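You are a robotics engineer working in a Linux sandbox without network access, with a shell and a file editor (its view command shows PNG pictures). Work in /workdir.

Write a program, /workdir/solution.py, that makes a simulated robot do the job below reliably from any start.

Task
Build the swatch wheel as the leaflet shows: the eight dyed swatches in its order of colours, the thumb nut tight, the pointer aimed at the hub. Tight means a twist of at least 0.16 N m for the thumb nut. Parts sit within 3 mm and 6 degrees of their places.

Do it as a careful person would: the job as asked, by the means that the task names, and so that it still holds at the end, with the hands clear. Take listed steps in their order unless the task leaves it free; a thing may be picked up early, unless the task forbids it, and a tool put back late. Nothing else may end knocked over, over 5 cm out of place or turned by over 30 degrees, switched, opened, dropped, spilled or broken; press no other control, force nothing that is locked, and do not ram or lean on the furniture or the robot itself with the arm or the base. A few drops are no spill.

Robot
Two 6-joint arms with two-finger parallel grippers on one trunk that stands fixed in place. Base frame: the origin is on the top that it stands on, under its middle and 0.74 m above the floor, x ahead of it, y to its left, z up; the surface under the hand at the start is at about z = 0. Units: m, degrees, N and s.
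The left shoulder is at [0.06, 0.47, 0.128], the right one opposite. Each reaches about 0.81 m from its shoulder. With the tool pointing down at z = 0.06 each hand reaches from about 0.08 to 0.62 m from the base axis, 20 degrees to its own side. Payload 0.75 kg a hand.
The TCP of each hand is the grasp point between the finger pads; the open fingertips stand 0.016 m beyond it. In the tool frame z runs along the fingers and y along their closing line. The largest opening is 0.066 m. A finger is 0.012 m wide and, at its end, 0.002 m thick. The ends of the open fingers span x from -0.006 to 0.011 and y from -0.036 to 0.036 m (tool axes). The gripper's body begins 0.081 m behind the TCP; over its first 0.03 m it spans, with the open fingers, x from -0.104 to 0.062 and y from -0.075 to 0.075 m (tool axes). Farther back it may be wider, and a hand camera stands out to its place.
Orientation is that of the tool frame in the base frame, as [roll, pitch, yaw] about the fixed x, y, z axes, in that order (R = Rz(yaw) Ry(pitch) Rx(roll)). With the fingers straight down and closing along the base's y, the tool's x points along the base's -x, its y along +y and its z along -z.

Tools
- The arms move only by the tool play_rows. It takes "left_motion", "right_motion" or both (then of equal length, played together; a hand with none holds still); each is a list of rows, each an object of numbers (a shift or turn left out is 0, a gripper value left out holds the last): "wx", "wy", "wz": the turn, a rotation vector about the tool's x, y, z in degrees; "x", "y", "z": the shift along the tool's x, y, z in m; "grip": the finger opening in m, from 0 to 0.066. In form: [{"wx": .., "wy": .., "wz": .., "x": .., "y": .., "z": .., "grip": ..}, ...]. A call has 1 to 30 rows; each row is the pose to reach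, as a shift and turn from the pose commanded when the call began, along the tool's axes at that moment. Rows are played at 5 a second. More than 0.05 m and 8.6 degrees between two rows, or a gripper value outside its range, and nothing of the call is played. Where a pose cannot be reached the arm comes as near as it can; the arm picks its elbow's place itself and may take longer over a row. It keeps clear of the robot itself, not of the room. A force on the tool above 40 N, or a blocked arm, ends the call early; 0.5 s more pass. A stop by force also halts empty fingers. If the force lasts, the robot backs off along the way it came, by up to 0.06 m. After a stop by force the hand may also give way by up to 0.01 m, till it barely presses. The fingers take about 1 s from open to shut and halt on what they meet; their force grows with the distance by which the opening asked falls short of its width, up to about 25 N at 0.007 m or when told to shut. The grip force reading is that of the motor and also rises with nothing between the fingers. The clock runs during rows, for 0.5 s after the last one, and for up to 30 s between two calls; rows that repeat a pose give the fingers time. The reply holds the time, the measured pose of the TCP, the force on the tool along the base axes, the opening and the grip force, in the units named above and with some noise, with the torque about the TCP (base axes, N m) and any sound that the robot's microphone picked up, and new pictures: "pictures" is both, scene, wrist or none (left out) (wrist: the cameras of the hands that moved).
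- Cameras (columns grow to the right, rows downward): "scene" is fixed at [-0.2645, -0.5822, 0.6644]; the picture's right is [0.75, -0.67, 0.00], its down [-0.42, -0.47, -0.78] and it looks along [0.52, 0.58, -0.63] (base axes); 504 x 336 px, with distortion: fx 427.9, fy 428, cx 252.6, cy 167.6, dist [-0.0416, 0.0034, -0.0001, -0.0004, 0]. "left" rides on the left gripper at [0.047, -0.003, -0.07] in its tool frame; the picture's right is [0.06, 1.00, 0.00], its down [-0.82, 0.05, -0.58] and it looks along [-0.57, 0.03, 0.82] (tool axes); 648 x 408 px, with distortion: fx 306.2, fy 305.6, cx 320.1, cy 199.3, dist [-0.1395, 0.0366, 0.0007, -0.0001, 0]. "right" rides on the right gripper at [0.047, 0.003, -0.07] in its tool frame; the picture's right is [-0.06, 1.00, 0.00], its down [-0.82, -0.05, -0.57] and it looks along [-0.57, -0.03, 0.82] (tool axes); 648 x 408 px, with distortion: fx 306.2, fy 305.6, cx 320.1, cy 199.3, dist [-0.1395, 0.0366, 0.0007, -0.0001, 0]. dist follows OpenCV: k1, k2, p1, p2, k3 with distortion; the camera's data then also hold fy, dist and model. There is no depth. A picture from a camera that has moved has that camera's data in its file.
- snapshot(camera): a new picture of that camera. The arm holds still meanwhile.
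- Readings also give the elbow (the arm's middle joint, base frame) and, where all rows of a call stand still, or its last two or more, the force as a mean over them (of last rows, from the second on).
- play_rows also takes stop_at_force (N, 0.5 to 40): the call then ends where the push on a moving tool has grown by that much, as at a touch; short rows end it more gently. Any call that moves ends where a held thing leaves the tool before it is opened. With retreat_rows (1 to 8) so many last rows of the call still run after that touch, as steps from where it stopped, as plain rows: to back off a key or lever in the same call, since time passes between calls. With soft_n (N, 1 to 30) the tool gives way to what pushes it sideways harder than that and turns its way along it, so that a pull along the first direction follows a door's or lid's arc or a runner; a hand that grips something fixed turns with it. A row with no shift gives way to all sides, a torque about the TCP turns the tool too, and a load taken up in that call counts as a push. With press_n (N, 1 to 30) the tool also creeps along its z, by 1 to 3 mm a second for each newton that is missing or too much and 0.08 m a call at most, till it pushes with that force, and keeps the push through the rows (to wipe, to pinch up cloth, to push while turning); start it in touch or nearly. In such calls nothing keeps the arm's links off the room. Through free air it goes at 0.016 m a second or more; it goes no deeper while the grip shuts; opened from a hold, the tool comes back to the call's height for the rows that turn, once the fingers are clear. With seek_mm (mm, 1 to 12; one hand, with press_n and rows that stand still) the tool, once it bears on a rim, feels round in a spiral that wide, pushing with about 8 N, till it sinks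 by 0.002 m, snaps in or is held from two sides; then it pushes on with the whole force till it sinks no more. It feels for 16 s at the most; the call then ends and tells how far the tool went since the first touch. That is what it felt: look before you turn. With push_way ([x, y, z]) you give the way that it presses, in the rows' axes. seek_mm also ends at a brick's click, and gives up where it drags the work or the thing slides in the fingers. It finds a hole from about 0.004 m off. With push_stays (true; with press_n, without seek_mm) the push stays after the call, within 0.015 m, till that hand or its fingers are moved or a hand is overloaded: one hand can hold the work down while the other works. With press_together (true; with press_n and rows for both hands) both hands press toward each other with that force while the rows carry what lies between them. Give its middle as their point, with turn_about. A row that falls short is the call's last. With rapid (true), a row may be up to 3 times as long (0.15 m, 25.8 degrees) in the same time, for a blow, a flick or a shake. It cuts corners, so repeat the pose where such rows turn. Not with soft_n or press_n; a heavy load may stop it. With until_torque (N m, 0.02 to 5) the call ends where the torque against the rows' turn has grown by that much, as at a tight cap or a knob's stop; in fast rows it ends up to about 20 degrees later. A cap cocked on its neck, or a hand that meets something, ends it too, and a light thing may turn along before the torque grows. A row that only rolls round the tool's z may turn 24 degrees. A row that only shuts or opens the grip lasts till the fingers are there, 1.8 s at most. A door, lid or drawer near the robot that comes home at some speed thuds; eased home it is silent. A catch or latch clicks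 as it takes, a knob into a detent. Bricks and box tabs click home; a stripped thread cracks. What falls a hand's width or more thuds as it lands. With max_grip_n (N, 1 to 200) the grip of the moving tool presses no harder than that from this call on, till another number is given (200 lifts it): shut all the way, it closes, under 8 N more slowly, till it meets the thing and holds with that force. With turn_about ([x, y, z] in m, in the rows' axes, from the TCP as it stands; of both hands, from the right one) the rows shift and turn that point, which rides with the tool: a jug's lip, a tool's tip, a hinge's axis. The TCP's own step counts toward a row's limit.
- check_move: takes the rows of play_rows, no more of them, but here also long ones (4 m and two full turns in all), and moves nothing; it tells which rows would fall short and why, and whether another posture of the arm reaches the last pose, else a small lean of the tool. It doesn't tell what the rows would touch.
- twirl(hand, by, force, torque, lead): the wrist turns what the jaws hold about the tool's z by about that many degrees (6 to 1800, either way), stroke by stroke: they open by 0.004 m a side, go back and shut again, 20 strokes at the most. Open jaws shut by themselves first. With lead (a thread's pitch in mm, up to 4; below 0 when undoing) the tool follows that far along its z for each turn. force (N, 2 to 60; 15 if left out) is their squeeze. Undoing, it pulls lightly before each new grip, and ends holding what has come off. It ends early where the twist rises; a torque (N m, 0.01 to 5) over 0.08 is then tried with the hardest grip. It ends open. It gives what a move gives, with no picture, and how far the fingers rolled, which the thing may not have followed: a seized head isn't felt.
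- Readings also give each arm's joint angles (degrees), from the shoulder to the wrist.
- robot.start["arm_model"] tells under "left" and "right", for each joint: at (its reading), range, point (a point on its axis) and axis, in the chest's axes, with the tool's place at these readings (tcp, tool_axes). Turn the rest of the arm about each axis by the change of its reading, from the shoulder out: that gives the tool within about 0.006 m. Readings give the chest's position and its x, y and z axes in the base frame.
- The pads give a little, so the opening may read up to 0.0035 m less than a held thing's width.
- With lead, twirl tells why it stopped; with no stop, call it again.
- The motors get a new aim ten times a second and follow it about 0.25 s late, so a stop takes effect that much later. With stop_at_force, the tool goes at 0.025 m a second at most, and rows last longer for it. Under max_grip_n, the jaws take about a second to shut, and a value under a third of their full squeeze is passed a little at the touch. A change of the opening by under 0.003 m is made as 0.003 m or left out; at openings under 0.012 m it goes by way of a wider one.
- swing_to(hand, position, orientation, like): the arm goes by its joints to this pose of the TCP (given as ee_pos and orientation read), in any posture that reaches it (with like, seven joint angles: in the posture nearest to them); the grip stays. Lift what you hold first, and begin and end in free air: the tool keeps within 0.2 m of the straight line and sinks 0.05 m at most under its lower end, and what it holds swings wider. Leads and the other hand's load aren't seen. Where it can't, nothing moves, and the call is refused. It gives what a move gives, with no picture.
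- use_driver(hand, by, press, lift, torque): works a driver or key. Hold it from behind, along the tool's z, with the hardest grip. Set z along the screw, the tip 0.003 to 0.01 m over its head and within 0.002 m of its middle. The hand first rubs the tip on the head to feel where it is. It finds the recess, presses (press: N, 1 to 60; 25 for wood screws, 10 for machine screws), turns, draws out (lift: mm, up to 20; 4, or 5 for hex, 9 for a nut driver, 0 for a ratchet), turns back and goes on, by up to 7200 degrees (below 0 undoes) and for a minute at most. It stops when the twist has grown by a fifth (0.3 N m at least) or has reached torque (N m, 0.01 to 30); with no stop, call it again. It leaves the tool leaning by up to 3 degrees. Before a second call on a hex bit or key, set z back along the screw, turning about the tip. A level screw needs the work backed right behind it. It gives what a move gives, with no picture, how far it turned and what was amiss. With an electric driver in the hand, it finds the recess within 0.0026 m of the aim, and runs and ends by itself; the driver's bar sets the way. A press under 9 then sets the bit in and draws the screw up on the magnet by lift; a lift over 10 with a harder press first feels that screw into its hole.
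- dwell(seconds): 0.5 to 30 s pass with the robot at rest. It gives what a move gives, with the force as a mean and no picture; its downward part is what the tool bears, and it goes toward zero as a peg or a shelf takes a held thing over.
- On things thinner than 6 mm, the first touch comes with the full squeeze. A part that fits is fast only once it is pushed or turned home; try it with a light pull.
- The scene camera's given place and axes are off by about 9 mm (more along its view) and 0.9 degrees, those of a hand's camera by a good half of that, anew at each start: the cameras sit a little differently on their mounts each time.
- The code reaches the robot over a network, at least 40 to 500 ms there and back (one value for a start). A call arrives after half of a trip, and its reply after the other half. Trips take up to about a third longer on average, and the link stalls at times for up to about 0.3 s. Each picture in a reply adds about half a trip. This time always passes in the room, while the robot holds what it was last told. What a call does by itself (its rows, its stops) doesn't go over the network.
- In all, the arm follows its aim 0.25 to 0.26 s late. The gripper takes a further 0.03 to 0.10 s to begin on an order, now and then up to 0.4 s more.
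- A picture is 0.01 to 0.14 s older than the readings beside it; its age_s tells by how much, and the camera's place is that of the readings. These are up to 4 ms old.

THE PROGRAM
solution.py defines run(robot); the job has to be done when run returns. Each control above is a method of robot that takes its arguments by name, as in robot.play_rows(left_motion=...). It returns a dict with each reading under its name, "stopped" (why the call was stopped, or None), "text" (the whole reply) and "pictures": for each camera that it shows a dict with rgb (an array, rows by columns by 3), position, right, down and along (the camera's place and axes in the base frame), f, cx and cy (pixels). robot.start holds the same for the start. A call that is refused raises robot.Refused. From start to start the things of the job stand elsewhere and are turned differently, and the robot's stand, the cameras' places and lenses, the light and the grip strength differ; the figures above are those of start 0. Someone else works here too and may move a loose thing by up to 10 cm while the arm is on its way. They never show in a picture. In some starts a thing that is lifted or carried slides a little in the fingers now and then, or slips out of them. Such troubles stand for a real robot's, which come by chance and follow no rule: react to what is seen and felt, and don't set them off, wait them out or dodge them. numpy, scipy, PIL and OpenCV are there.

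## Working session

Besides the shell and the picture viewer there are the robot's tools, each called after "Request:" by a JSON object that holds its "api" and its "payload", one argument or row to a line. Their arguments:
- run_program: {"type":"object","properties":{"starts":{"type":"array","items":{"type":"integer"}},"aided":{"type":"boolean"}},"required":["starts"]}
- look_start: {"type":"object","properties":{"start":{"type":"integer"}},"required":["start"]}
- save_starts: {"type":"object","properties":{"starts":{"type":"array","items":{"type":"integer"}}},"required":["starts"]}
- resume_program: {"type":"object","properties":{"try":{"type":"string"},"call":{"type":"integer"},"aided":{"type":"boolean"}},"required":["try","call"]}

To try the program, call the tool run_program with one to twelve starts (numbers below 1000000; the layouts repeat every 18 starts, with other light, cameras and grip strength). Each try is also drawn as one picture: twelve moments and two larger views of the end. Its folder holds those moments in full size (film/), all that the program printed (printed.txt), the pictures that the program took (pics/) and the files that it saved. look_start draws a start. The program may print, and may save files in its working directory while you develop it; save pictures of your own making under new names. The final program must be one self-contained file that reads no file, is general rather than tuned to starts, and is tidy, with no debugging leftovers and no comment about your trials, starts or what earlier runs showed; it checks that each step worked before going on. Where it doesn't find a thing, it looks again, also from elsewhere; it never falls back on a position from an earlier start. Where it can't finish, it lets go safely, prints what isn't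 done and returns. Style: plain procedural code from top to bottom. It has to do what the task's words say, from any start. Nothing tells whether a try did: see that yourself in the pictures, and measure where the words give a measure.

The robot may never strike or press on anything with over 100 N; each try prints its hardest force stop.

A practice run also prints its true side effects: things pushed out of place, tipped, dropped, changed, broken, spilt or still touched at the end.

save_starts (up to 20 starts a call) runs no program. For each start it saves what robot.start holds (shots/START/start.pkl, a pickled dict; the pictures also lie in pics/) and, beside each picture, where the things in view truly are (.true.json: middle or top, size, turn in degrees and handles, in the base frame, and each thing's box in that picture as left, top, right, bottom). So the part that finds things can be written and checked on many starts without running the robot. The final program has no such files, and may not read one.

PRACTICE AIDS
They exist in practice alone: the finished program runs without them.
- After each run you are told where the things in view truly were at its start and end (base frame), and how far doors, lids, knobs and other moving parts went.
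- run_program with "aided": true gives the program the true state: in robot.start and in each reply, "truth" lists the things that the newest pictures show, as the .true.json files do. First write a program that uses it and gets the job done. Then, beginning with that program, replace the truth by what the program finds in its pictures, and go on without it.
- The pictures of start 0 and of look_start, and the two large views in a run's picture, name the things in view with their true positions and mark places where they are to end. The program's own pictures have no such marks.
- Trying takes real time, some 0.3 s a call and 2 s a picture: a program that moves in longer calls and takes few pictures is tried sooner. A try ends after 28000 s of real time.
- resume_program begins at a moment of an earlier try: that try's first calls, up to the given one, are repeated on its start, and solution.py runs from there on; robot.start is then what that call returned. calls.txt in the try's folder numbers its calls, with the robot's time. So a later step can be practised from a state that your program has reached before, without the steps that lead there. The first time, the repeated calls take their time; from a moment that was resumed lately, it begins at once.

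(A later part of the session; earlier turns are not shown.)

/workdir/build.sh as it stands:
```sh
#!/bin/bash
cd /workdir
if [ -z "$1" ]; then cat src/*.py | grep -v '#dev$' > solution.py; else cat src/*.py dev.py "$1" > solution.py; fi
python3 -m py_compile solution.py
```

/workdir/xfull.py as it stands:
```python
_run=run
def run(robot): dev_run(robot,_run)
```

```bash
cd /workdir; cat src/g_find.py src/h_survey.py src/i_plan.py
```

```text
# ---------------------------------------------------------------- finding the parts

# Ranges of hue (degrees), saturation and brightness, each taken against the grey of the board.
COLOUR = {'stand': (-180, 180, 0, 0.2, -2, -0.18), 'spacer': (-180, 180, 0, 0.25, -2, -0.28),
          'collar': (-180, 180, 0, 0.2, 0.18, 2), 'board': (-180, 180, 0, 0.1, -0.2, 0.2),
          'cover': (-14, 4, 0.25, 0.65, -2, -0.15), 'wheel': (-3, 16, 0.2, 0.55, -0.3, 2),
          'nut': (12, 36, 0.22, 2, -2, 2), 'pointer': (2, 36, 0.47, 2, -2, 2),
          'green': (50, 100, 0.3, 2, -2, 2), 'yellow': (17, 40, 0.3, 2, -0.4, 2), 'orange': (-4, 14, 0.45, 2, -0.5, 2),
          'red': (-40, -14, 0.5, 2, -2, 2), 'pink': (-80, -45, 0.22, 2, -2, 2), 'purple': (-135, -88, 0.3, 2, -2, 2),
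          'blue': (-195, -150, 0.3, 2, -2, 2), 'teal': (125, 162, 0.35, 2, -2, 2)}
# A point of each shape where its colour shows, and the turn that brings the shape back onto itself.
MARK = {'stand': (0, 0, 0.016), 'collar': (0.012, 0, 0.02), 'wheel': (0.05, 0, 0.007), 'swatch': (0, 0, 0.017),
        'cover': (0.012, 0, 0.017), 'spacer': (0.007, 0, 0.009), 'nut': (0.01, 0, 0.016), 'pointer': (-0.015, 0, 0.066)}
PERIOD = {'stand': 360, 'wheel': 45, 'swatch': 360, 'pointer': 360}
LEAFLET = {'solids': [hull(np.r_[cuboid((0.165, 0.5), (-0.26, 0.3), (0,)), cuboid((0.305, 0.5), (-0.26, 0.3), (0.28,))])]}
SLAB = {'solids': [hull(cuboid((-0.148, 0.148), (-0.428, 0.428), (0, BOARD - 0.004)))]}
NEAR = np.array([0.003] * 3 + [3 * DEG] * 3)
LEVEL = np.array([0.004, 0.004, 0.0004, 0.3 * DEG, 0.3 * DEG, 8 * DEG])
LOOSE = np.array([0.006] * 3 + [12 * DEG] * 3)


def pixels_of(view, points):
    return project(view, carry(inv(view['camera']), points))


def others_than(job, *names):
    return [(SLAB, job['board'])] + [(SHAPE[kind_of(name)], T) for name, T in job['at'].items() if name not in names]


def study(job, view):
    """Adds to a view which pixels the fingers leave free, its colours, and its edges in eight directions."""
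    if 'free' in view:
        return
    rows, columns = view['rgb'].shape[:2]
    grid = np.stack(np.meshgrid(np.arange(1.5, columns, 4), np.arange(1.5, rows, 4)), -1)
    free = in_sight(view, view['camera'][:3, 3] + 0.2 * rays(view, grid), []).reshape(grid.shape[:2])
    view['free'] = cv2.resize(cv2.erode(free.astype(np.uint8), np.ones((3, 3))), (columns, rows)).astype(bool)
    arm = job[view['hand']]
    spots = carry(job['board'], cuboid(np.arange(-0.09, 0.1, 0.01), np.arange(-0.37, 0.38, 0.01), (BOARD,)))
    spots = spots[in_sight(view, spots, others_than(job)) & (norm(spots - view['camera'][:3, 3]) < 0.5)]
    if len(spots) > 60 or 'grey' not in arm:
        colours = sample(view['soft'], pixels_of(view, spots)[:, None])[:, 0]
        tinge = np.ptp(colours, axis=1) / colours.mean(1)
        arm['grey'] = np.percentile(colours[tinge <= np.percentile(tinge, 60)], 60, axis=0)
    red, green, blue = np.log((view['soft'] + 15) / (arm['grey'] + 15)).astype(np.float32).transpose(2, 0, 1)
    warm, leafy = (red - blue) / 2 ** 0.5, (2 * green - red - blue) / 6 ** 0.5
    view['tint'] = np.arctan2(leafy, warm) / DEG, np.hypot(warm, leafy), (red + green + blue) / 3
    smooth = cv2.GaussianBlur(view['soft'], (0, 0), 1.0)
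    across, down = cv2.Sobel(smooth, -1, 1, 0) / 8, cv2.Sobel(smooth, -1, 0, 1) / 8
    slopes = np.array([norm(across * np.cos(a) + down * np.sin(a)) for a in np.arange(8) * np.pi / 8], np.float32)
    slopes = np.maximum(slopes - np.roll(slopes, 4, 0), 0) * view['free']
    view['slopes'] = np.array([cv2.GaussianBlur(cv2.dilate(s / (s + 4), np.ones((3, 3))), (0, 0), 1.0) for s in slopes])


def coloured(view, name):
    hue, saturation, light = view['tint']
    h0, h1, s0, s1, l0, l1 = COLOUR[name]
    return view['free'] & ((hue - h0) % 360 <= h1 - h0) & (saturation >= s0) & (saturation < s1) & (light > l0) & (light < l1)


def find_board(job, views):
    """Lays the board's outline where it has most grey within it and most wood round it."""
    cell = 0.0025
    field = np.stack(np.meshgrid(np.arange(0, 0.7, cell), np.arange(-0.7, 0.7, cell), [BOARD], indexing='ij'), -1)[:, :, 0]
    votes = np.zeros(field.shape[:2])
    for view in views:
        study(job, view)
        local = carry(inv(view['camera']), field)
        pixels = project(view, local)
        vote = sample(coloured(view, 'board').astype(np.float32) - coloured(view, 'wheel'), pixels)
        votes += vote * (inside(view, pixels) & (local[..., 2] > 0.05) & (norm(local) < 0.55))
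    span = np.stack(np.meshgrid(np.arange(-100, 101), np.arange(-200, 201), [0], indexing='ij'), -1)[:, :, 0] * cell
    best = -np.inf
    for yaw in np.arange(-10, 10.1, 0.5) * DEG:
        depth = on_board({'board': flat(0, 0, 0, yaw)}, span)
        score = cv2.filter2D(np.clip(votes, -1, 1), -1, np.sign(depth) * (depth > -0.02), borderType=cv2.BORDER_CONSTANT)
        if score.max() > best:
            best, job['board'] = score.max(), flat(*field.reshape(-1, 3)[score.argmax(), :2], 0, yaw)


def faces_of(kind):
    """A pose for each face on which a shape may rest on a level top at z = 0."""
    turns = [(0, 0, 0)] + [(np.pi / 2, 0, 0), (-np.pi / 2, 0, 0), (0, np.pi / 2, 0)] * (kind == 'pointer')
    return [pose(-(SHAPE[kind]['corners'] @ turn(vector)[2]).min() * UP, turn(vector)) for vector in turns]


def resting_ways(kind):
    yaws = np.arange(0, PERIOD.get(kind, 1), 5 if kind == 'wheel' else 10) * DEG
    return [flat(0, 0, 0, yaw) @ face for face in faces_of(kind) for yaw in yaws]


def resting_face(name, T):
    return min(faces_of(kind_of(name)), key=lambda face: tilt_of(T @ inv(face)))


def levelled(job, name, T):
    """The pose flat on the board or the table that is next to T, or None."""
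    corners, face = SHAPE[kind_of(name)]['corners'], resting_face(name, T)
    middle = carry(T, corners.mean(0))
    level = flat(0, 0, ground(job, middle), yaw_of(T @ inv(face))) @ face
    shift = middle - carry(level, corners.mean(0))
    return flat(*shift[:2], 0) @ level if abs(shift[2]) < 0.008 else None


def best_place(view, shape, places, way):
    """The one among the places where the edges of a shape, turned that way, show best; with a score."""
    middle = pose(np.median(places, 0)) @ way
    edges = visible_edges(dict(view, blinds=[], margin=-300), shape, middle, [])
    if len(edges) < 12:
        return 0.0, middle
    edges = edges[::1 + len(edges) // 90]
    normal = edge_pixels(view, edges, middle)[1]
    direction = np.round(np.arctan2(normal[:, 1], normal[:, 0]) / (np.pi / 8)).astype(int) % 8
    pixels = pixels_of(view, places[:, None] + carry(way, edges[:, :3])).round().astype(int)
    x, y = np.clip(pixels, 0, np.array(view['free'].shape[::-1]) - 1).transpose(2, 0, 1)
    score = view['slopes'][direction, y, x].sum(1) / (view['free'][y, x].sum(1) + 0.3 * len(edges))
    return score.max(), pose(places[score.argmax()]) @ way


def seek(job, view, name, heights=None):
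    """Looks for a part anywhere in a view; gives the best fit, or None."""
    study(job, view)
    kind, eye = kind_of(name), view['camera'][:3, 3]
    shape, others = SHAPE[kind], others_than(job, name)
    mask = coloured(view, name)
    if kind == 'stand':
        mask = cv2.GaussianBlur(mask + 0.6 * ~view['free'], (0, 0), 25) > 0.75
    _, labels, boxes, _ = cv2.connectedComponentsWithStats(mask.astype(np.uint8))
    guesses, patches = [], 0
    for label in 1 + np.argsort(-boxes[1:, 4])[:25]:
        stride = 1 + np.searchsorted((150, 2500, 20000), boxes[label, 4])
        pixels = np.argwhere(labels[::stride, ::stride] == label)[:, ::-1] * stride
        if len(pixels) < 8 or patches == 4:
            break
        spots = on_level(view, pixels, max(heights) + 0.005 if heights else BOARD)
        near = (norm(spots - eye) < 0.5) & (on_board(job, spots) > (-0.03 if kind in ('stand', 'wheel') else -0.2))
        near[near] = in_sight(view, spots[near], others + [(LEAFLET, job['board'])])
        if near.sum() < max(8, 0.1 * len(pixels)):
            continue
        patches += 1
        for way in resting_ways(kind):
            mark = carry(way, MARK[kind])
            for height in heights or (BOARD, TABLE):
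                places = on_level(view, pixels[near], height + mark[2]) - mark
                inward = on_board(job, carry(way, (0, 0, 0.03)) + places)
                places = places if heights else places[inward > -0.02 if height == BOARD else inward < 0.01]
                if len(places):
                    guesses.append(best_place(view, shape, places, way))
    guesses.sort(key=lambda guess: -guess[0])
    fits = [fit([view], shape, T, LOOSE if heights else LEVEL, others, (6, 4, 3, 2)) for score, T in guesses[:6] if score > 0.15]
    if fits and max(map(merit, fits)) < 0.7 and kind != 'pointer':
        fits += [fit([view], shape, T, LOOSE, others, (8, 6, 5, 4, 3, 2, 2)) for _, T in guesses[:3]]
    return max(fits, key=merit, default=None)


def merit(found):
    return found['share'] * found['count'] / (found['count'] + 20)


def close_to(views, T):
    return [view for view in views if norm(T[:3, 3] - view['camera'][:3, 3]) < 0.45]


def refit(job, views, name, T, doubt=NEAR, reaches=(10, 7, 5, 3, 2)):
    """Fits a part in views, starting from about where it is."""
    return fit(close_to(views, T), SHAPE[kind_of(name)], T, doubt, others_than(job, name), reaches)


def locate(job, views, name, T, doubt=NEAR):
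    """Fits a loose part, as lying flat unless it clearly doesn't."""
    found = refit(job, views, name, T, doubt)
    level = levelled(job, name, found['pose'])
    if level is None:
        return found
    lying = refit(job, views, name, level, LEVEL, (6, 4, 3, 2))
    depth = on_board(job, carry(lying['pose'], SHAPE[kind_of(name)]['corners'].mean(0)))
    return lying if lying['share'] > found['share'] - (0.15 if abs(depth) > 0.015 else 0.03) else found


def find(job, views, name, heights=None):
    """Looks for a part in views and keeps the pose that most of them bear out; tells whether there is one."""
    best = 12
    for view in views:
        found = seek(job, view, name, heights)
        if found is None or found['share'] < 0.55:
            continue
        T = locate(job, views, name, found['pose'], LOOSE)['pose']
        fits = [refit(job, [other], name, T, NEAR / 3, (4, 3, 2)) for other in views]
        support = sum((each['share'] - 0.5) * min(each['count'], 100) for each in fits)
        if support > best:
            best, job['at'][name] = support, T
        if best > 70:
            break
    return best > 12


# ---------------------------------------------------------------- the first look round

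# For each hand: the wrist's roll and the distance of its looks at the stand; a spot, a roll and a distance for the rest.
STAND_LOOKS = {'left': [(100, 0.26), (-110, 0.26), (155, 0.24)], 'right': [(80, 0.28), (-80, 0.28)]}
FIELD_LOOKS = {'left': [((0.3, 0.42), 20, 0.34), ((0.28, 0.36), -120, 0.3), ((0.18, 0.17), -60, 0.32),
                        ((0.44, 0.1), 40, 0.3), ((0.22, 0.04), -30, 0.32)],
               'right': [((0.22, -0.13), 30, 0.32), ((0.44, -0.14), -40, 0.32), ((0.22, -0.34), -120, 0.32),
                         ((0.44, -0.36), 110, 0.32), ((0.34, -0.24), 155, 0.3), ((0.45, -0.38), -10, 0.3)]}


class Trouble(Exception):
    """A step that cannot be done."""


def sight_stand(job, view):
    """Seeks the stand in a view of an arm whose errors are not yet known."""
    found = seek(job, view, 'stand', heights=(BOARD - 0.018, BOARD, BOARD + 0.018))
    if found is None or found['share'] < 0.55 or found['count'] < 120:
        return False
    record(view, 'stand', found)
    if found['weight'][5, 5] > job.get('stand turn', 0):
        job['at']['stand'], job['stand turn'] = found['pose'], found['weight'][5, 5]
    return True


def tour(job, arm):
    """Takes an arm round the stand and its half of the field; gives the pictures."""
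    views = []
    for shift in (0, 0.12, -0.12, 0.24, -0.24):
        middle = job['at'].get('stand', job['board'])[:3, 3] + (0, shift, 0.02)
        view = look_at(job, arm, middle, 0, 0.3)
        if view is None:
            continue
        if 'mount found' not in arm:
            arm['finger views'] = []
            for opening in (0.036, 0.014):
                set_grip(job, arm, opening)
                arm['finger views'].append(look(job, arm))
            find_mount(arm, [view] + arm['finger views'])
        views.append(aim_view(arm, view))
        if sight_stand(job, view):
            break
    else:
        raise Trouble('the stand is not in sight')
    for roll, distance in STAND_LOOKS[arm['hand']]:
        view = look_at(job, arm, job['at']['stand'][:3, 3] + 0.02 * UP, roll * DEG, distance)
        if view is not None:
            sight_stand(job, view)
            views.append(view)
    views += [look_at(job, arm, (*spot, 0.02), roll * DEG, distance) for spot, roll, distance in FIELD_LOOKS[arm['hand']]]
    return [view for view in views if view is not None]


def calibrate(job, views):
    """Finds the arms' errors, the board and the parts from the pictures of both tours."""
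    for hand in HANDS:
        find_mount(job[hand], job[hand].pop('finger views') + [view for view in views if view['hand'] == hand])
    adjust(job, views)
    find_board(job, views)
    for names in (PARTS[2:-3], [], PARTS[1:]):
        for name in names:
            if name not in job['at']:
                find(job, sorted(views, key=lambda view: (view['hand'] == 'left') == (name in POCKET or name == 'pointer')), name)
        for view in views:
            view['seen'] = {}
            for name, T in job['at'].items():
                found = refit(job, [view], name, T, NEAR / 2, (7, 4, 3, 2))
                if found['share'] > 0.55 and found['count'] > 30 and name != 'pointer':
                    record(view, name, found)
        job['level'] = {name for name, T in job['at'].items() if tilt_of(T) < 3 * DEG and abs(T[2, 3] - BOARD) < 0.003}
        adjust(job, views)
    find_board(job, views)
    for name, T in job['at'].items():
        job['at'][name] = locate(job, views, name, T)['pose']


def survey(job):
    for hand in HANDS:
        swing(job, job[hand], raised(job[hand], np.clip(job[hand]['q'], JOINT_LOW, JOINT_HIGH), 0.24))
    calibrate(job, [view for hand in HANDS for view in tour(job, job[hand])])
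    job['last seen'] = {name: job['board'][:3, 3] for name in PARTS if name not in job['at']}


# ---------------------------------------------------------------- choosing grips

# Width of each part between the fingers, and how high over its underside their tips are set.
GRIP = {'collar': (0.040, 0.004), 'wheel': (0.0316, 0.010), 'swatch': (0.054, 0.0082), 'cover': (0.0354, 0.007),
        'spacer': (0.022, 0.0018), 'nut': (0.0318, 0.004), 'pointer': (0.014, 0.044)}
ROUND = ('collar', 'cover', 'spacer', 'nut')
# How far the fingers may lean against a part's axis when it goes into its place; the nut is turned about their line.
STEEPEST = {'nut': 0, 'wheel': 10, 'swatch': 20, 'pointer': 30}
PAD = np.array([0.0005, 0.0, FINGERTIP - 0.005])
HOVER = 0.04


def opening_for(name, spare=0.016):
    return min(GRIP[kind_of(name)][0] + spare, OPEN)


def entry_of(name):
    """How high over its place a part begins to fit."""
    return {'swatch': 0.007, 'pointer': 0.0256 - SEAT['pointer']}.get(kind_of(name)) or AXLE_TOP - SEAT[name]


def hover_over(name):
    return max(entry_of(name) + 0.014, 0.028)


def grip_pose(name, azimuth, lean):
    """The tool's pose in the axes of a part that it grips."""
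    axes = downward(azimuth, lean)
    height = GRIP[kind_of(name)][1] + 0.005 * np.cos(lean) + 0.007 * abs(np.sin(lean))
    return pose(height * UP - axes @ PAD, axes)


def grips(name, steepest):
    kind = kind_of(name)
    azimuths = {'swatch': (90, 270), 'pointer': (0, 90, 180, 270)}.get(kind, range(0, 360, 15))
    return [grip_pose(name, azimuth * DEG, lean * DEG) for azimuth in azimuths for lean in range(-steepest, steepest + 1, 10)]


def tips_clear(job, T, opening):
    """Whether the fingertips stay over the ground with the tool at T."""
    tips = carry(T, cuboid((-0.006, 0.011), (-opening / 2 - 0.002, 0, opening / 2 + 0.002), (FINGERTIP,)))
    return (tips[:, 2] - ground(job, tips)).min() > 0.001


def over_ground(job, P, G, opening, least):
    """The grip, raised as far as the fingertips need to clear the ground; or None."""
    lifted = (pose(rise * P[2, :3]) @ G for rise in np.arange(least, 0.0071, 0.001))
    return next((G for G in lifted if tips_clear(job, P @ G, opening)), None)


def strain(job, arm, T, rise, opening, points):
    """What it costs an arm to have its tool at T and come there from that far above; infinite where it can't."""
    q = joints_for(arm, T)
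    spare = min(slack(q), slack(joints_for(arm, pose(rise * UP) @ T)))
    if spare < 1.5 * DEG:
        return np.inf
    room = clearance(job, T, opening, points)
    if room < 0.0008:
        return np.inf
    # An arm that is nearly straight holds its height badly.
    lean, stretch = (np.pi - tilt_of(T)) / (15 * DEG), max(58 * DEG - q[2], 0) / (14 * DEG)
    return 0.002 / room + 2 * DEG / spare + lean ** 2 + stretch ** 2 + 0.03 * abs(q[5])


def spins(name, goal):
    """The poses in which a part may be put in place of this one."""
    step = 45 if name == 'wheel' else 15 if name in ROUND else 360
    return [goal @ flat(0, 0, 0, spin * DEG) for spin in range(0, 360, step)]


def best_goal(job, arm, name, G, goals, points):
    """Among (pose, rise, cost), the cheapest place to take a part to in this grip: gives its cost and pose."""
    return min(((cost + strain(job, arm, P @ G, rise, opening_for(name, 0.008), points), P)
                for goal, rise, cost in goals for P in spins(name, goal)), key=lambda option: option[0])


def picks(job, name, P, options):
    """The ways to grip a part at P, as (cost, arm, grip), the cheapest first; one that has been tried costs more."""
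    points, opening, ways = obstacles(job, name), opening_for(name), []
    for least in (0, 0.004):
        for G in (over_ground(job, P, G, opening, least) for G in options if (P @ G)[2, 2] < -0.55):
            if G is not None:
                tried = sum(norm(offset(P @ G, T) / np.repeat((0.01, 8 * DEG), 3)) < 1 for T in job['tried'])
                ways += [(tried + strain(job, job[hand], P @ G, HOVER, opening, points), job[hand], G) for hand in HANDS]
        ways = [way for way in ways if way[0] < np.inf]
        if ways:
            break
    return sorted(ways, key=lambda way: way[0])


def plan(job, name, ways, goals):
    """The cheapest move (cost, arm, grip, goal) from one of the ways to grip a part to one of the goals, or None."""
    points, known, best = obstacles(job, name), {}, (np.inf,)
    for cost, arm, G in ways:
        if cost >= best[0] or not goals:
            break
        key = (arm['hand'], *G[2, :3].round(3)) if name in ROUND else len(known)
        if key not in known:
            known[key] = best_goal(job, arm, name, G, goals, points)
        if cost + known[key][0] < best[0]:
            best = (cost + known[key][0], arm, G, known[key][1])
    return best if len(best) > 1 else None


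def last_move(job, name, P, goal):
    """The move that takes a part from P into its place."""
    options = grips(name, STEEPEST.get(kind_of(name), 40))
    if name == 'pointer':
        options = [G for G in options if abs(G[1, 1]) > 0.9]
    return plan(job, name, picks(job, name, P, options), [(goal, hover_over(name), 0)])


def free_spots(job, name):
    """Level spots with room to set a part down, the nearest to it first."""
    radius = SHAPE[kind_of(name)]['radius']
    spots, points = cuboid(np.arange(0.16, 0.47, 0.02), np.arange(-0.4, 0.41, 0.02), (0,)), obstacles(job, name)
    room = np.array([norm((points - spot)[:, :2]).min() for spot in spots])
    room = np.minimum(room, norm((spots - job['at']['stand'][:3, 3])[:, :2]) - SHAPE['wheel']['radius'])
    spots = spots[(room > radius + (0.04 if name == 'pointer' else 0.022)) & (np.abs(on_board(job, spots)) > radius + 0.01)]
    chosen = []
    for spot in spots[np.argsort(norm(spots - job['at'][name][:3, 3]))]:
        if all(norm(spot - other) > 0.05 for other in chosen):
            chosen.append(spot)
    return [spot + ground(job, spot) * UP for spot in chosen]


def layings(name, spot, face):
    return [flat(*spot, yaw * DEG) @ face for yaw in range(0, PERIOD.get(kind_of(name), 1), 30)]


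def move_aside(job, name, face, options, onward):
    """The move that sets a part down on a face, at a spot from which onward(pose) knows a cheap way on."""
    ways, goals = picks(job, name, job['at'][name], options), []
    for spot in free_spots(job, name) * bool(ways):
        move = plan(job, name, ways, [(P, HOVER, then[0]) for P in layings(name, spot, face) for then in [onward(P)] if then])
        goals += [move] * bool(move)
        if len(goals) == 4:
            break
    return min(goals, key=lambda move: move[0], default=None)


def staging_move(job, name, later, goal):
    """The move to a free spot from which a part can reach its goal later, or at least be gripped better."""
    move = move_aside(job, name, np.eye(4), grips(name, 50), lambda P: last_move(later, name, P, goal))
    return move or move_aside(job, name, resting_face(name, job['at'][name]), grips(name, 110 if name == 'pointer' else 50),
                              lambda P: next(iter(picks(later, name, P, grips(name, 50))), None))
```

```bash
cd /workdir; cat src/j_track.py dev.py
```

```text
# ---------------------------------------------------------------- keeping track of the parts

# A part between the pads can only slide along them and swivel about their closing line.
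IN_HAND = np.array([0.002, 0.0004, 0.002, 0.5 * DEG, 2 * DEG, 0.7 * DEG])
SLIPS = [(x, z, swivel) for swivel in (0, 12, -12, 25, -25) for x, z in ((0, 0), (0, 0.004), (0.003, 0), (-0.003, 0), (0, 0.008))]
ON_AXLE = np.array([0.003, 0.003, 0.0004, 0.4 * DEG, 0.4 * DEG, 8 * DEG])
WIDE = (14, 10, 7, 5, 3, 2)


def good(found, count=20):
    return found['share'] > 0.5 and found['count'] > count


def seat(job, name):
    """Where a part belongs."""
    if name in POCKET:
        pocket = flat(0, 0, 0, POCKET[name] * np.pi / 4) @ flat(POCKET_RADIUS, 0, SEAT['swatch'] - SEAT['wheel'])
        return job['at']['wheel'] @ pocket
    T = job['at']['stand'] @ flat(SOCKET_RADIUS * (name == 'pointer'), 0, SEAT[name])
    return flat(*T[:3, 3], job['wheel yaw'] if name == 'wheel' else yaw_of(T))


def base_of(job):
    return 'wheel' if 'wheel' in job['placed'] else 'stand'


def riders(job):
    """The stand, or the wheel once that is on it, and the parts that turn with it."""
    base = base_of(job)
    return [base] + [name for name in job['placed'] if PARTS.index(base) < PARTS.index(name) and name != 'pointer']


def loose_parts(job):
    return [name for name in PARTS[1:] if name in job['at'] and name not in job['placed']]


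def move_base(job, T):
    """Notes a new pose of the stand, or of the wheel on it, and takes along what is built so far."""
    step = T @ np.linalg.inv(job['at'][base_of(job)])
    job['at'].update({name: step @ job['at'][name] for name in riders(job)})
    if base_of(job) == 'wheel':
        job['at']['stand'], job['wheel yaw'] = flat(*T[:2, 3], BOARD, yaw_of(job['at']['stand'])), yaw_of(T)
        job['at']['collar'] = seat(job, 'collar')


def built(job):
    """The base and its riders as one shape."""
    edges, solids = [], []
    for number, name in enumerate(riders(job)):
        shape, T = SHAPE[kind_of(name)], inv(job['at'][base_of(job)]) @ job['at'][name]
        rows = shape['edges'].copy()
        rows[:, :12] = (rows[:, :12].reshape(-1, 3) @ T[:3, :3].T).reshape(-1, 12)
        rows[:, :3] += T[:3, 3]
        rows[:, 12:14] += 1000 * number * (rows[:, 12:14] >= 0)
        edges.append(rows)
        solids += [planes @ inv(T) for planes in shape['solids']]
    return {'edges': np.vstack(edges), 'solids': solids}


def fit_turned(view, shape, guess, others, spins):
    """Fits a level shape that may have turned about the axle by about one of these angles (degrees)."""
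    best = None
    for spin in spins:
        found = fit([view], shape, guess @ flat(0, 0, 0, spin * DEG), ON_AXLE, others, WIDE)
        if best is None or merit(found) > merit(best) + 0.04:
            best = found
        if best['share'] > 0.72 and best['count'] > 20:
            break
    return best


def see_base(job, view, T=None):
    """Measures where the stand, or the wheel on it, is; tells whether the view agrees with where it was thought to be."""
    T = job['at'][base_of(job)] if T is None else T
    guess = flat(*T[:2, 3], BOARD + SEAT.get(base_of(job), 0), yaw_of(T))
    found = fit_turned(view, built(job), guess, others_than(job, *riders(job)), (0, 8, -8, 15, -15, 22))
    note('  base', found['share'], found['count'], mm(offset(found['pose'], T)))  #dev
    if good(found, 50):
        move_base(job, found['pose'])
    return good(found) or found['count'] <= 50


def see_socket(job, view):
    """Measures how the stand is turned under the wheel; tells whether its socket is seen."""
    spins = sorted(range(-24, 25, 4), key=abs)
    found = fit_turned(view, SHAPE['stand'], job['at']['stand'], others_than(job, 'stand'), spins)
    note('  socket', found['share'], found['count'], mm(offset(found['pose'], job['at']['stand'])))  #dev
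    if good(found):
        job['at']['stand'] = found['pose']
    return good(found)


def find_base(job, view):
    """Seeks the stand, or the wheel on it, by its edges round where it was; tells whether it is found."""
    study(job, view)
    T, shape = job['at'][base_of(job)], built(job)
    for span, step, spins in ((0.13, 0.003, range(0, 360, 45)), (0.004, 0.002, range(0, 360, 2))):
        places = T[:3, 3] + cuboid(*[np.arange(-span, span + 1e-6, step)] * 2, (0,))
        guesses = [best_place(view, shape, places, flat(0, 0, 0, yaw_of(T) + spin * DEG)) for spin in spins]
        T = max(guesses, key=lambda guess: guess[0])[1]
    return see_base(job, view, T)


def match_colours(job, view):
    """Notes which of its eight like turns the wheel has, by the colours of the swatches in it."""
    study(job, view)
    T, face = job['at']['wheel'], cuboid((-0.005, 0.005, 0.015), (-0.012, 0, 0.012), (0.017,))
    scores = np.zeros(8)
    for name in set(POCKET) & set(job['placed']):
        mask = coloured(view, name).astype(np.uint8)
        for k in range(8):
            pixels = pixels_of(view, carry(T @ flat(0, 0, 0, k * np.pi / 4) @ inv(T) @ job['at'][name], face))
            scores[k] += (sample(mask, pixels[:, None])[:, 0] * inside(view, pixels)).mean()
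    note('  colours', scores)  #dev
    if scores.max() > 2 * scores[0] + 0.6:
        move_base(job, T @ flat(0, 0, 0, scores.argmax() * np.pi / 4))


def forget(job, name):
    note('  FORGET', name)  #dev
    job['last seen'][name] = job['at'].pop(name)[:3, 3]


def see_loose(job, view, name):
    """Measures where a loose part is; tells whether it is about where it was thought to be."""
    before = job['at'][name]
    found = locate(job, [view], name, before)
    note('  loose', name, found['share'], found['count'], mm(offset(found['pose'], before)))  #dev
    if not good(found) or found['share'] < 0.7 and norm(offset(found['pose'], before)[:3]) > 0.004:
        forget(job, name)
        return False
    job['at'][name] = found['pose']
    return True


def see_held(job, arm, view):
    """Measures how the part lies in the fingers; tells whether it is seen there."""
    name, held = arm['holds']
    back = inv(view['tool'])
    near = dict(view, camera=back @ view['camera'], blinds=[(shape, back @ T, grow) for shape, T, grow in view['blinds']])
    best = fit([near], SHAPE[kind_of(name)], held, IN_HAND * (0.4, 1, 0.4, 1, 0.5, 1), (), (6, 4, 3, 2))
    score = merit(best) + 0.05
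    for x, z, swivel in SLIPS if best['share'] < 0.68 else ():
        guess = pose(PAD + (x, 0, z), turn((0, swivel * DEG, 0))) @ pose(-PAD) @ held
        found = fit([near], SHAPE[kind_of(name)], guess, IN_HAND, (), (8, 6, 4, 3, 2))
        slip = offset(found['pose'], held)
        rating = merit(found) - 10 * norm(slip[:3]) - 0.3 * norm(slip[3:])
        if rating > score:
            best, score = found, rating
    note('  held', name, score, best['share'], best['count'], mm(offset(best['pose'], held)), 'gap', arm['gap'] * 1e3)  #dev
    if not good(best):
        note('  NOT SEEN IN HAND', name)  #dev
        return False
    arm['holds'], job['at'][name] = (name, best['pose']), view['tool'] @ best['pose']
    return True


def seated(job, view, name):
    """Whether a part is seen in its place; if it is seen elsewhere, that is noted."""
    goal = seat(job, name)
    if name == 'wheel':
        goal = goal @ flat(0, 0, 0, -wrap(yaw_of(goal) - yaw_of(job['at'][name]), np.pi / 4))
    free = max((refit(job, [view], name, guess) for guess in (job['at'][name], goal)), key=merit)
    if not good(free):
        note('  NOT SEEN seated', name, free['share'], free['count'])  #dev
        return False
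    guess = flat(*free['pose'][:2, 3], goal[2, 3], yaw_of(free['pose']))
    resting = refit(job, [view], name, guess, ON_AXLE / 2, (6, 4, 3, 2))
    T = job['at'][name] = (resting if resting['share'] > free['share'] - 0.15 else free)['pose']
    error = offset(T, goal)
    note('  seated?', name, free['share'], resting['share'], free['count'], mm(offset(free['pose'], goal)), mm(error))  #dev
    turned = name not in ROUND and name != 'wheel' and abs(error[5]) > 4 * DEG
    return not turned and norm(error[:2]) < 0.0025 and abs(error[2]) < 0.002 and tilt_of(T) < 4 * DEG


def nearer_arm(job, point):
    return min((job[hand] for hand in HANDS), key=lambda arm: norm(arm['shoulder'] - point))


def looks_at(job, point, distance, rolls=(0, 110, -110)):
    """Yields views of a point from several sides."""
    for roll in rolls:
        view = look_at(job, nearer_arm(job, point), point, roll * DEG, distance)
        if view is not None:
            yield view


def search(job, name):
    """Looks for a part round where it was last seen, then all over the field; tells whether it is found."""
    last = job['last seen'].pop(name, job['board'][:3, 3]) * (1, 1, 0) + 0.02 * UP
    field = sorted((np.r_[spot, 0.02] for hand in HANDS for spot, _, _ in FIELD_LOOKS[hand]), key=lambda spot: norm(spot - last))
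    views = []
    for spot, rolls in [(last, (0, 110, -110))] + [(spot, (roll,)) for roll in (60, -90) for spot in field]:
        on_build = bool(norm((spot - job['at']['stand'][:3, 3])[:2]) < 0.2)
        for view in looks_at(job, spot, 0.27, rolls):
            views = [view] + views[:2]
            for heights in [None] + [(BOARD + height,) for height in (0.016, 0.045, 0.062, 0.08, 0.093)] * on_build:
                if find(job, views, name, heights):
                    note('found', name, heights, mm(job['at'][name][:3, 3]), tilt_of(job['at'][name]) / DEG)  #dev
                    say_truth(name)  #dev
                    return True
    return False


def miss_parts(job, view):
    """Forgets the loose parts that a view should show and doesn't."""
    for name in loose_parts(job):
        found = refit(job, [view], name, job['at'][name])
        if found['count'] > 25 and found['share'] < 0.35:
            note('  missing', name, found['share'], found['count'])  #dev
            forget(job, name)


def take_stock(job):
    """Looks at the build and the parts round it from above."""
    for view in looks_at(job, job['at'][base_of(job)][:3, 3], 0.3):
        if see_base(job, view) or find_base(job, view):
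            if base_of(job) == 'wheel':
                match_colours(job, view)
            miss_parts(job, view)
            return
    raise Trouble(f'the {base_of(job)} is not in sight')


def review(job, names, point, distance):
    """Gives those of the parts that none of the looks at a point shows in their places."""
    for view in looks_at(job, point, distance):
        see_base(job, view)
        names = [name for name in names if not seated(dict(job, at=dict(job['at'])), view, name)]
        if not names:
            break
    return names


import pickle, time, traceback, sys, os
class Tap:
    def __init__(s, r):
        s.r=r; s.Refused=r.Refused; s.start=r.start; s.log=[]; s.n=0; s.rec('start',{},r.start); s.truth={}; s.tr(r.start)
    def tr(s,q):
        for t in q.get('truth') or []: s.truth[t['name'].replace(' swatch','').replace('wheel stand','stand').replace('pointer post','pointer').split()[-1]]=t
    def rec(s,name,kw,r):
        q=dict(r); q['call']=(name,kw); q['pictures']={c:dict(p,rgb=cv2.imencode('.png',p['rgb'])[1]) for c,p in (r.get('pictures') or {}).items()}; s.log.append(q)
    def __getattr__(s,name):
        def f(**kw):
            s.n+=1
            try: r=getattr(s.r,name)(**kw)
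            except s.Refused as e:
                s.log.append(dict(call=(name,kw),refused=str(e),pictures={})); note('REFUSED',name,e); raise
            s.rec(name,kw,r); s.tr(r)
            extra=[l for l in r['text'].split('\n') if not l.startswith(('left_','right_','chest ','time:','pictures','left joints allow','right joints allow','truth','taken'))]
            if extra or r.get('stopped'): note('  TEXT',name,r.get('stopped'),' | '.join(extra)[:500])
            return r
        return f
TAP=None; OUT=[]
def note(*a):
    with np.printoptions(precision=2,suppress=True,linewidth=200):
        OUT.append(f"[{TAP.n} {next((q['time'] for q in TAP.log[::-1] if 'time' in q),0):.0f}s] "+' '.join(f'{x:.2f}' if isinstance(x,float) else str(x) for x in a))
def mm(v): return np.asarray(v)*([1e3]*3+[57.3]*3)[:len(v)]
def truth_pose(name):
    t=TAP.truth[name]; a=t['yaw']*DEG; c=np.array(t['centre'])+heading(a)*{'stand':-0.032,'pointer':0.0145}.get(name,0)
    return flat(c[0],c[1],c[2]-t['size'][2]/2,a)
def say_truth(name):
    t=TAP.truth.get(name); note('   truth',name,t and (t['centre'],t['yaw'],t['tilt'],t['foot_top_z']),t and {k:v for k,v in t.items() if k not in('name','centre','size','yaw','tilt','foot_top_z','box')} or '')
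def checkpoint(job,tag):
    pickle.dump({k:v for k,v in job.items() if k!='robot'},open(f'ck_{tag}.pkl','wb')); note('CHECKPOINT',tag,'call',TAP.n)
def restore(robot,path):
    job=pickle.load(open(path,'rb')); job['robot']=robot; take_in(job,robot.start); return job
def dev_run(robot,body):
    global TAP
    [_watch(f) for f in ('see_held','see_base','seated','see_loose','see_socket','miss_parts')]; TAP=Tap(robot); OUT.clear(); t0=time.time(); c0=time.process_time()
    try: body(TAP)
    except Exception: note(traceback.format_exc()); print('EXC',traceback.format_exc().split('\n')[-2][:100])
    finally:
        note('real',time.time()-t0,'cpu',time.process_time()-c0)
        pickle.dump(CASES,open('cases.pkl','wb')); pickle.dump(TAP.log,open('log.pkl','wb')); open('notes.txt','w').write('\n'.join(OUT)+'\n')
CASES=[]
def _watch(fn):
    import copy
    f=globals()[fn]
    def g(job,*a):
        view=next(x for x in a if isinstance(x,dict) and 'rgb' in x)
        CASES.append((fn,TAP.n,copy.deepcopy({k:v for k,v in job.items() if k not in('robot','reply')}),view['hand'],[x for x in a if isinstance(x,str)]))
        return f(job,*a)
    globals()[fn]=g
```

```bash
cd /workdir; cat src/k_hand.py src/l_job.py
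```

```text
# ---------------------------------------------------------------- picking and putting

TIGHT, PITCH, STROKE = 0.16, 0.00125, 156 * DEG


def lower(job, arm, goal, speed=0.004):
    """Takes the tool down to a goal; tells whether it got there or was held up."""
    played = slide(job, arm, goal, speed)
    note('    lower', mm(offset(tool(arm), goal)), np.array(job['reply'][arm['hand'] + '_force']))  #dev
    return played and tool(arm)[2, 3] < goal[2, 3] + 0.005


def ease_down(job, arm, goal):
    """Lowers the held part; where it is held up, leads it round in small circles till it finds its way."""
    lower(job, arm, goal)
    for radius in (0.002, 0.003, 0.004):
        if 0.0025 < tool(arm)[2, 3] - goal[2, 3] < 0.01 and still_holds(job, arm):
            circling = [pose(radius * heading(angle)) @ goal for angle in np.arange(0, 400, 30) * DEG]
            follow(job, arm, [joints_for(arm, T) for T in circling + [goal]])
            note('    circle', radius * 1e3, mm(offset(tool(arm), goal)))  #dev
    return still_holds(job, arm) and tool(arm)[2, 3] < goal[2, 3] + 0.0035


def rise(job, arm, height):
    slide(job, arm, pose(height * UP) @ tool(arm), 0.012)


def close_in(job, arm, goal):
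    """Brings the open fingers down round a part; tells whether they got there."""
    above = pose(0.016 * UP) @ goal
    if lower(job, arm, above, 0.01):
        trim(job, arm, above, PAD, 0.0012, 0.003, 1.5 * DEG)
        if lower(job, arm, pose(0.0005 * UP) @ goal):
            trim(job, arm, goal, PAD, 0.0009, 0.0008, 1.5 * DEG)
            return True
    note('  HELD UP closing in', mm(offset(tool(arm), goal)))  #dev
    slide(job, arm, pose(HOVER * UP) @ goal, 0.012)
    return False


def grips_well(arm, name):
    return abs(arm['gap'] + 0.001 - GRIP[kind_of(name)][0]) < 0.003


def still_holds(job, arm):
    """Whether the part is between the fingers yet; if not, they open, lest they have shut on something else."""
    if arm['holds'] and arm['gap'] < 0.7 * GRIP[kind_of(arm['holds'][0])][0]:
        name, arm['holds'] = arm['holds'][0], None
        note('  LOST', name, arm['gap'] * 1e3)  #dev
        forget(job, name)
        set_grip(job, arm, opening_for(name, 0.006))
    return bool(arm['holds'])


def lift_for(job, name):
    """How far a part has to rise to be free; one on the axle has to clear its end."""
    T = job['at'][name]
    on_axle = norm((T - job['at']['stand'])[:2, 3]) < 0.008
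    return max(HOVER, on_axle * (BOARD + AXLE_TOP + 0.012 - T[2, 3]))


def pick(job, arm, name, G):
    """Takes a part up; tells whether it is in the hand."""
    note('pick', name, arm['hand'], joints_for(arm, job['at'][name] @ G) / DEG)  #dev
    make_way(job, arm)
    height = lift_for(job, name)
    if not travel(job, arm, joints_for(arm, pose(height * UP) @ job['at'][name] @ G), opening_for(name)):
        return False
    if not see_loose(job, look(job, arm), name):
        return False
    job['tried'].append(job['at'][name] @ G)
    if slack(joints_for(arm, job['at'][name] @ G)) < -2 * DEG or not close_in(job, arm, job['at'][name] @ G):
        return False
    set_grip(job, arm, 0)
    if not grips_well(arm, name):
        note('  WRONG GAP', arm['gap'] * 1e3)  #dev
        set_grip(job, arm, opening_for(name))
        rise(job, arm, height)
        return False
    arm['holds'] = (name, nudge(inv(G), offset(inv(tool(arm)) @ job['at'][name], inv(G)) * (1, 0, 1, 0, 1, 0)))
    rise(job, arm, height)
    return still_holds(job, arm) and see_held(job, arm, look(job, arm))


def let_go(job, arm, height):
    name = arm['holds'][0]
    set_grip(job, arm, opening_for(name, 0.006 if name in POCKET else 0.012))
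    arm['holds'] = None
    rise(job, arm, height)


def bring_over(job, arm, goal, height):
    """Carries the held part to a height over a goal; gives the goal's spin that suits the arm best, or None."""
    name, held = arm['holds']
    cost, P = best_goal(job, arm, name, inv(held), [(goal, height, 0)], obstacles(job, name) - 0.003 * UP)
    note('put', name, cost, joints_for(arm, P @ inv(held)) / DEG)  #dev
    arrived = cost < np.inf and travel(job, arm, joints_for(arm, pose(height * UP) @ P @ inv(held)))
    return inv(goal) @ P if still_holds(job, arm) and arrived else None


def set_down(job, arm, goal):
    """Sets the held part down at a free spot; tells whether it is seen there."""
    name = arm['holds'][0]
    spin = bring_over(job, arm, goal, HOVER)
    if spin is None:
        return False
    see_held(job, arm, look(job, arm))
    held = arm['holds'][1]
    goal = goal @ spin @ inv(held)
    if lower(job, arm, pose(0.006 * UP) @ goal, 0.008):
        trim(job, arm, pose(0.005 * UP) @ goal, held[:3, 3], 0.003, 0.0015)
    lower(job, arm, pose(-0.001 * UP) @ goal, 0.003)
    if not still_holds(job, arm):
        return False
    let_go(job, arm, HOVER)
    see_loose(job, look(job, arm), name)
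    say_truth(name)  #dev
    return name in job['at']


def put_away(job, arm):
    """Empties a hand at the nearest free spot that it reaches in this grip."""
    name, held = arm['holds']
    note('PUT AWAY', name)  #dev
    points, spots = obstacles(job, name), free_spots(job, name)
    for face in faces_of(kind_of(name)):
        for spot in spots:
            goals = [(P, HOVER, 0) for P in layings(name, spot, face)]
            cost, P = best_goal(job, arm, name, inv(held), goals, points)
            if cost < np.inf and tips_clear(job, P @ inv(held), arm['gap']):
                set_down(job, arm, P)
                if not still_holds(job, arm):
                    return
    raise Trouble(f'there is no room to put the {name} down')


def line_up(job, arm):
    """Brings the held part to just over where it begins to fit; gives the tool's pose at its seat, or None."""
    name = arm['holds'][0]
    spin = bring_over(job, arm, seat(job, name), hover_over(name))
    if spin is None:
        return None
    view = look(job, arm)
    if not (see_held(job, arm, view) and see_base(job, view) and (name != 'pointer' or see_socket(job, view))):
        return None
    held = arm['holds'][1]
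    goal = seat(job, name) @ spin @ inv(held)
    if slack(joints_for(arm, goal)) < -3 * DEG:
        return None
    if name in POCKET:
        trim(job, arm, pose(0.024 * UP) @ goal, held[:3, 3], 0.0012, 0.004)
    lower(job, arm, pose((entry_of(name) + 0.005) * UP) @ goal)
    if job['at'][name][2, 3] > seat(job, name)[2, 3] + entry_of(name):
        trim(job, arm, pose((entry_of(name) + 0.004) * UP) @ goal, held[:3, 3], height=0.0015)
    return goal


def insert(job, arm):
    """Puts the held part in its place, or starts the nut on its thread; tells whether it is seen there."""
    name = arm['holds'][0]
    entry = entry_of(name)
    stages = [height for height in (entry - 0.007, entry - 0.022) if height > 0.005] + [-0.0012 if name in POCKET else 0]
    for attempt in range(3):
        goal = line_up(job, arm)
        if goal is None or not still_holds(job, arm):
            return False
        if all(ease_down(job, arm, pose(height * UP) @ goal) for height in ([entry - 0.003] if name == 'nut' else stages)):
            if name == 'nut':
                roll_to(job, arm, min(arm['q'][5] + 140 * DEG, STROKE), 8 * DEG)
            let_go(job, arm, max(entry + 0.005, HOVER))
            view = look(job, arm)
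            see_base(job, view)
            return seated(job, view, name)
        slide(job, arm, pose(hover_over(name) * UP) @ goal, 0.008)
        if not still_holds(job, arm):
            return False
    return False


def reach_for(job, name, roll, opening):
    """Brings the open fingers of the nearer arm straight down round a part on the axle; gives that arm, or None."""
    arm = nearer_arm(job, job['at'][name][:3, 3])
    G = grip_pose(name, bearing(arm, job['at'][name][:3, 3]) + np.pi - roll, 0)
    make_way(job, arm)
    travel(job, arm, joints_for(arm, flat(*job['at'][name][:3, 3] + 0.05 * UP) @ G), opening)
    if see_base(job, look(job, arm)) and close_in(job, arm, flat(*job['at']['stand'][:2, 3], job['at'][name][2, 3]) @ G):
        return arm
    return None


def stroke(job, arm, idle):
    """Turns the gripped nut as far as the wrist goes; tells whether it has become tight.

    Fingers that slip round the nut would push the stand away, so it goes by small steps once the twist rises.
    """
    twists, gap = np.zeros(1), arm['gap']
    while arm['q'][5] < STROKE and arm['gap'] > gap - 0.0015 and (twists > 0.1).sum() < 9:
        if twists[-1] < 0.1:
            roll_to(job, arm, STROKE, 8 * DEG, until_torque=0.08)
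        twists = np.r_[twists, roll_to(job, arm, arm['q'][5] + 4 * DEG, 4 * DEG) - idle]
        note('    twist', arm['q'][5] / DEG, twists[-1], idle, arm['gap'] * 1e3)  #dev
        # The readings are noisy: the fewer of them, the farther they have to lie over the mark.
        if any((twists > TIGHT + margin).sum() >= count for margin, count in ((0.15, 1), (0.08, 2), (0.03, 5))):
            return True
    return False


def screw_down(job):
    """Screws the started nut down, stroke by stroke; tells whether it is tight in its place."""
    opening, idle, tight = opening_for('nut', 0.01), [], False
    arm = reach_for(job, 'nut', 0, opening)
    if arm is None:
        return False
    for count in range(12):
        idle.append(roll_to(job, arm, -STROKE, 22 * DEG))
        if not see_base(job, look(job, arm)):
            break
        job['at']['nut'] = flat(*job['at']['stand'][:2, 3], max(job['at']['nut'][2, 3], seat(job, 'nut')[2, 3]))
        trim(job, arm, job['at']['nut'] @ grip_pose('nut', yaw_of(tool(arm)), 0), PAD, 0.0007, 0.0012)
        set_grip(job, arm, 0)
        gripped = grips_well(arm, 'nut')
        tight = gripped and stroke(job, arm, np.median(idle))
        job['at']['nut'][2, 3] -= PITCH * (arm['q'][5] + STROKE) / (2 * np.pi)
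        set_grip(job, arm, opening)
        if tight or not gripped:
            break
    rise(job, arm, HOVER)
    view = look(job, arm)
    see_base(job, view)
    return tight and (seated(job, view, 'nut') or not review(job, ['nut'], seat(job, 'nut')[:3, 3], 0.18))


def turn_wheel(job, yaw):
    """Turns the wheel by its hub."""
    opening = opening_for('wheel', 0.012)
    for attempt in range(5):
        by = wrap(yaw - job['wheel yaw'])
        if abs(by) < 2.5 * DEG:
            return
        note('turn wheel', by / DEG)  #dev
        arm = reach_for(job, 'wheel', by / 2, opening)
        if arm is None:
            take_stock(job)
            continue
        set_grip(job, arm, GRIP['wheel'][0] - 0.003)
        before = tool(arm)
        follow(job, arm, [arm['q'] - np.eye(6)[5] * wrap(yaw - job['wheel yaw'])])
        move_base(job, job['at']['wheel'] @ flat(0, 0, 0, yaw_of(tool(arm)) - yaw_of(before)))
        set_grip(job, arm, opening)
        rise(job, arm, 0.06)
        view = look(job, arm)
        see_base(job, view)
        match_colours(job, view)
    raise Trouble('the wheel does not turn')


# ---------------------------------------------------------------- the job

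def handy_yaw(job, name):
    """The wheel's yaw at which the pockets of this swatch and the next two face the right arm."""
    return bearing(job['right'], job['at']['stand'][:3, 3]) + np.pi - (POCKET[name] + 1) * np.pi / 4


def foresee(job, name):
    """The job as it will stand when this part's turn comes, with the wheel turned handy for a swatch."""
    later = dict(job, at=dict(job['at']), placed=list(job['placed']))
    for earlier in PARTS[1:PARTS.index(name)]:
        if earlier not in later['placed']:
            later['at'][earlier] = seat(later, earlier)
            later['placed'].append(earlier)
    if name in POCKET:
        move_base(later, flat(*later['at']['wheel'][:3, 3], handy_yaw(job, name)))
    return later


def offer_pocket(job, name):
    """Turns the wheel if a swatch is hard to put in as it stands."""
    now, then = (last_move(each, name, job['at'][name], seat(each, name)) for each in (job, foresee(job, name)))
    if then and (not now or now[0] > then[0] + 1):
        turn_wheel(job, handy_yaw(job, name))


def set_aside(job, name):
    """Takes a part to a free spot from which it can go on; tells whether it lies there."""
    later = foresee(job, name)
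    move = staging_move(job, name, later, seat(later, name))
    note('set aside', name, move and mm(move[3][:3, 3]))  #dev
    return bool(move) and pick(job, move[1], name, move[2]) and set_down(job, move[1], move[3])


def under_wheel(job, name):
    """Whether the wheel would come down on a loose part, or keep the hands from it."""
    T, later = job['at'][name], foresee(job, name)
    corners = carry(inv(job['at']['stand']) @ T, SHAPE[kind_of(name)]['rough'])
    spare = norm(corners[:, :2]).min() - SHAPE['wheel']['radius']
    return spare < 0.008 or spare < 0.06 and not picks(later, name, T, grips(name, 50))


def in_the_way(job, name):
    """The loose parts that have to go before this one can be mounted, the nearest first."""
    if name == 'wheel':
        return [other for other in loose_parts(job) if other != name and under_wheel(job, other)]
    if picks(job, name, job['at'][name], grips(name, 110 if name == 'pointer' else 50)):
        return []
    gaps = {other: norm((job['at'][other] - job['at'][name])[:2, 3]) for other in loose_parts(job) if other != name}
    return [other for other in sorted(gaps, key=gaps.get) if gaps[other] < 0.15]


def advance(job, name):
    """Takes a part into its place, by way of free spots where one grip won't do; tells whether it sits there."""
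    for step in range(6):
        others = in_the_way(job, name)
        if others:
            others.sort(key=lambda other: not picks(job, other, job['at'][other], grips(other, 50)))
            if not set_aside(job, others[0]):
                return False
            continue
        if name in POCKET:
            offer_pocket(job, name)
        move = last_move(job, name, job['at'][name], seat(job, name))
        if move:
            return pick(job, move[1], name, move[2]) and insert(job, move[1])
        if not set_aside(job, name):
            return False
    return False


def near_seat(job, name):
    return name in job['at'] and norm((job['at'][name] - seat(job, name))[:2, 3]) < 0.007


def lies_home(job, name):
    """Whether a part that was not seen to go home is there after all."""
    home = near_seat(job, name) and not review(job, [name], seat(job, name)[:3, 3], 0.18)
    if home:
        job['at'][name] = flat(*seat(job, name)[:3, 3], yaw_of(job['at'][name]))
    return home


def mount(job, name):
    """Brings a part into its place; after a try that fails it empties the hands and looks round anew."""
    job['tried'] = []
    for attempt in range(8):
        for other in list(job['last seen']):
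            search(job, other)
        if name not in job['at'] and not search(job, name):
            raise Trouble(f'the {name} is nowhere to be seen')
        if name == 'nut':
            if not near_seat(job, name):
                advance(job, name)
            done = near_seat(job, name) and not any(job[hand]['holds'] for hand in HANDS) and screw_down(job)
        else:
            done = lies_home(job, name) or advance(job, name)
        if done:
            job['placed'].append(name)
            if name == 'wheel':
                T = job['at'][name]
                move_base(job, flat(*T[:3, 3], job['wheel yaw'] + wrap(yaw_of(T) - job['wheel yaw'], np.pi / 4)))
            say_truth(name)  #dev
            checkpoint(job, name)  #dev
            return
        note('FAILED TRY', name)  #dev
        empty_hands(job)
        if not job['last seen']:
            take_stock(job)
            for view in looks_at(job, job['at'][name][:3, 3], 0.25, (0,)) if name in job['at'] else ():
                miss_parts(job, view)
    raise Trouble(f'the {name} would not go into its place')


def empty_hands(job):
    for hand in HANDS:
        if still_holds(job, job[hand]):
            put_away(job, job[hand])


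def check_and_mend(job, names):
    """Looks at the build, and mounts anew those of the parts that are not in their places."""
    for name in review(job, names, job['at']['wheel'][:3, 3] + 0.02 * UP, 0.24):
        note('MEND', name)  #dev
        job['placed'].remove(name)
        forget(job, name)
        mount(job, name)


def build(job):
    """Follows the leaflet."""
    job.setdefault('wheel yaw', handy_yaw(job, 'green'))
    for name in PARTS[1:]:
        if name in job['placed']:  #dev
            continue  #dev
        if name == 'wheel':
            take_stock(job)
        if name == 'cover':
            check_and_mend(job, list(POCKET))
            turn_wheel(job, yaw_of(job['at']['stand']))
        mount(job, name)
    check_and_mend(job, ['pointer'])


def run(robot):
    job = begin(robot)
    try:
        survey(job)
        checkpoint(job, 'survey')  #dev
        build(job)
        print('The swatch wheel is built.')
    except (Trouble, robot.Refused) as trouble:
        print(f'Stopped: {trouble}. Not done:', ', '.join(name for name in PARTS[1:] if name not in job['placed']))
        note('STOPPED', trouble)  #dev
    try:
        empty_hands(job)
        for hand in HANDS:
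            park(job, job[hand])
    except (Trouble, robot.Refused) as trouble:
        print(f'The hands are not clear: {trouble}.')
```

```bash
cd /workdir; ./build.sh xfull.py && wc solution.py
```

```text
 1931 11756 89415 solution.py
```

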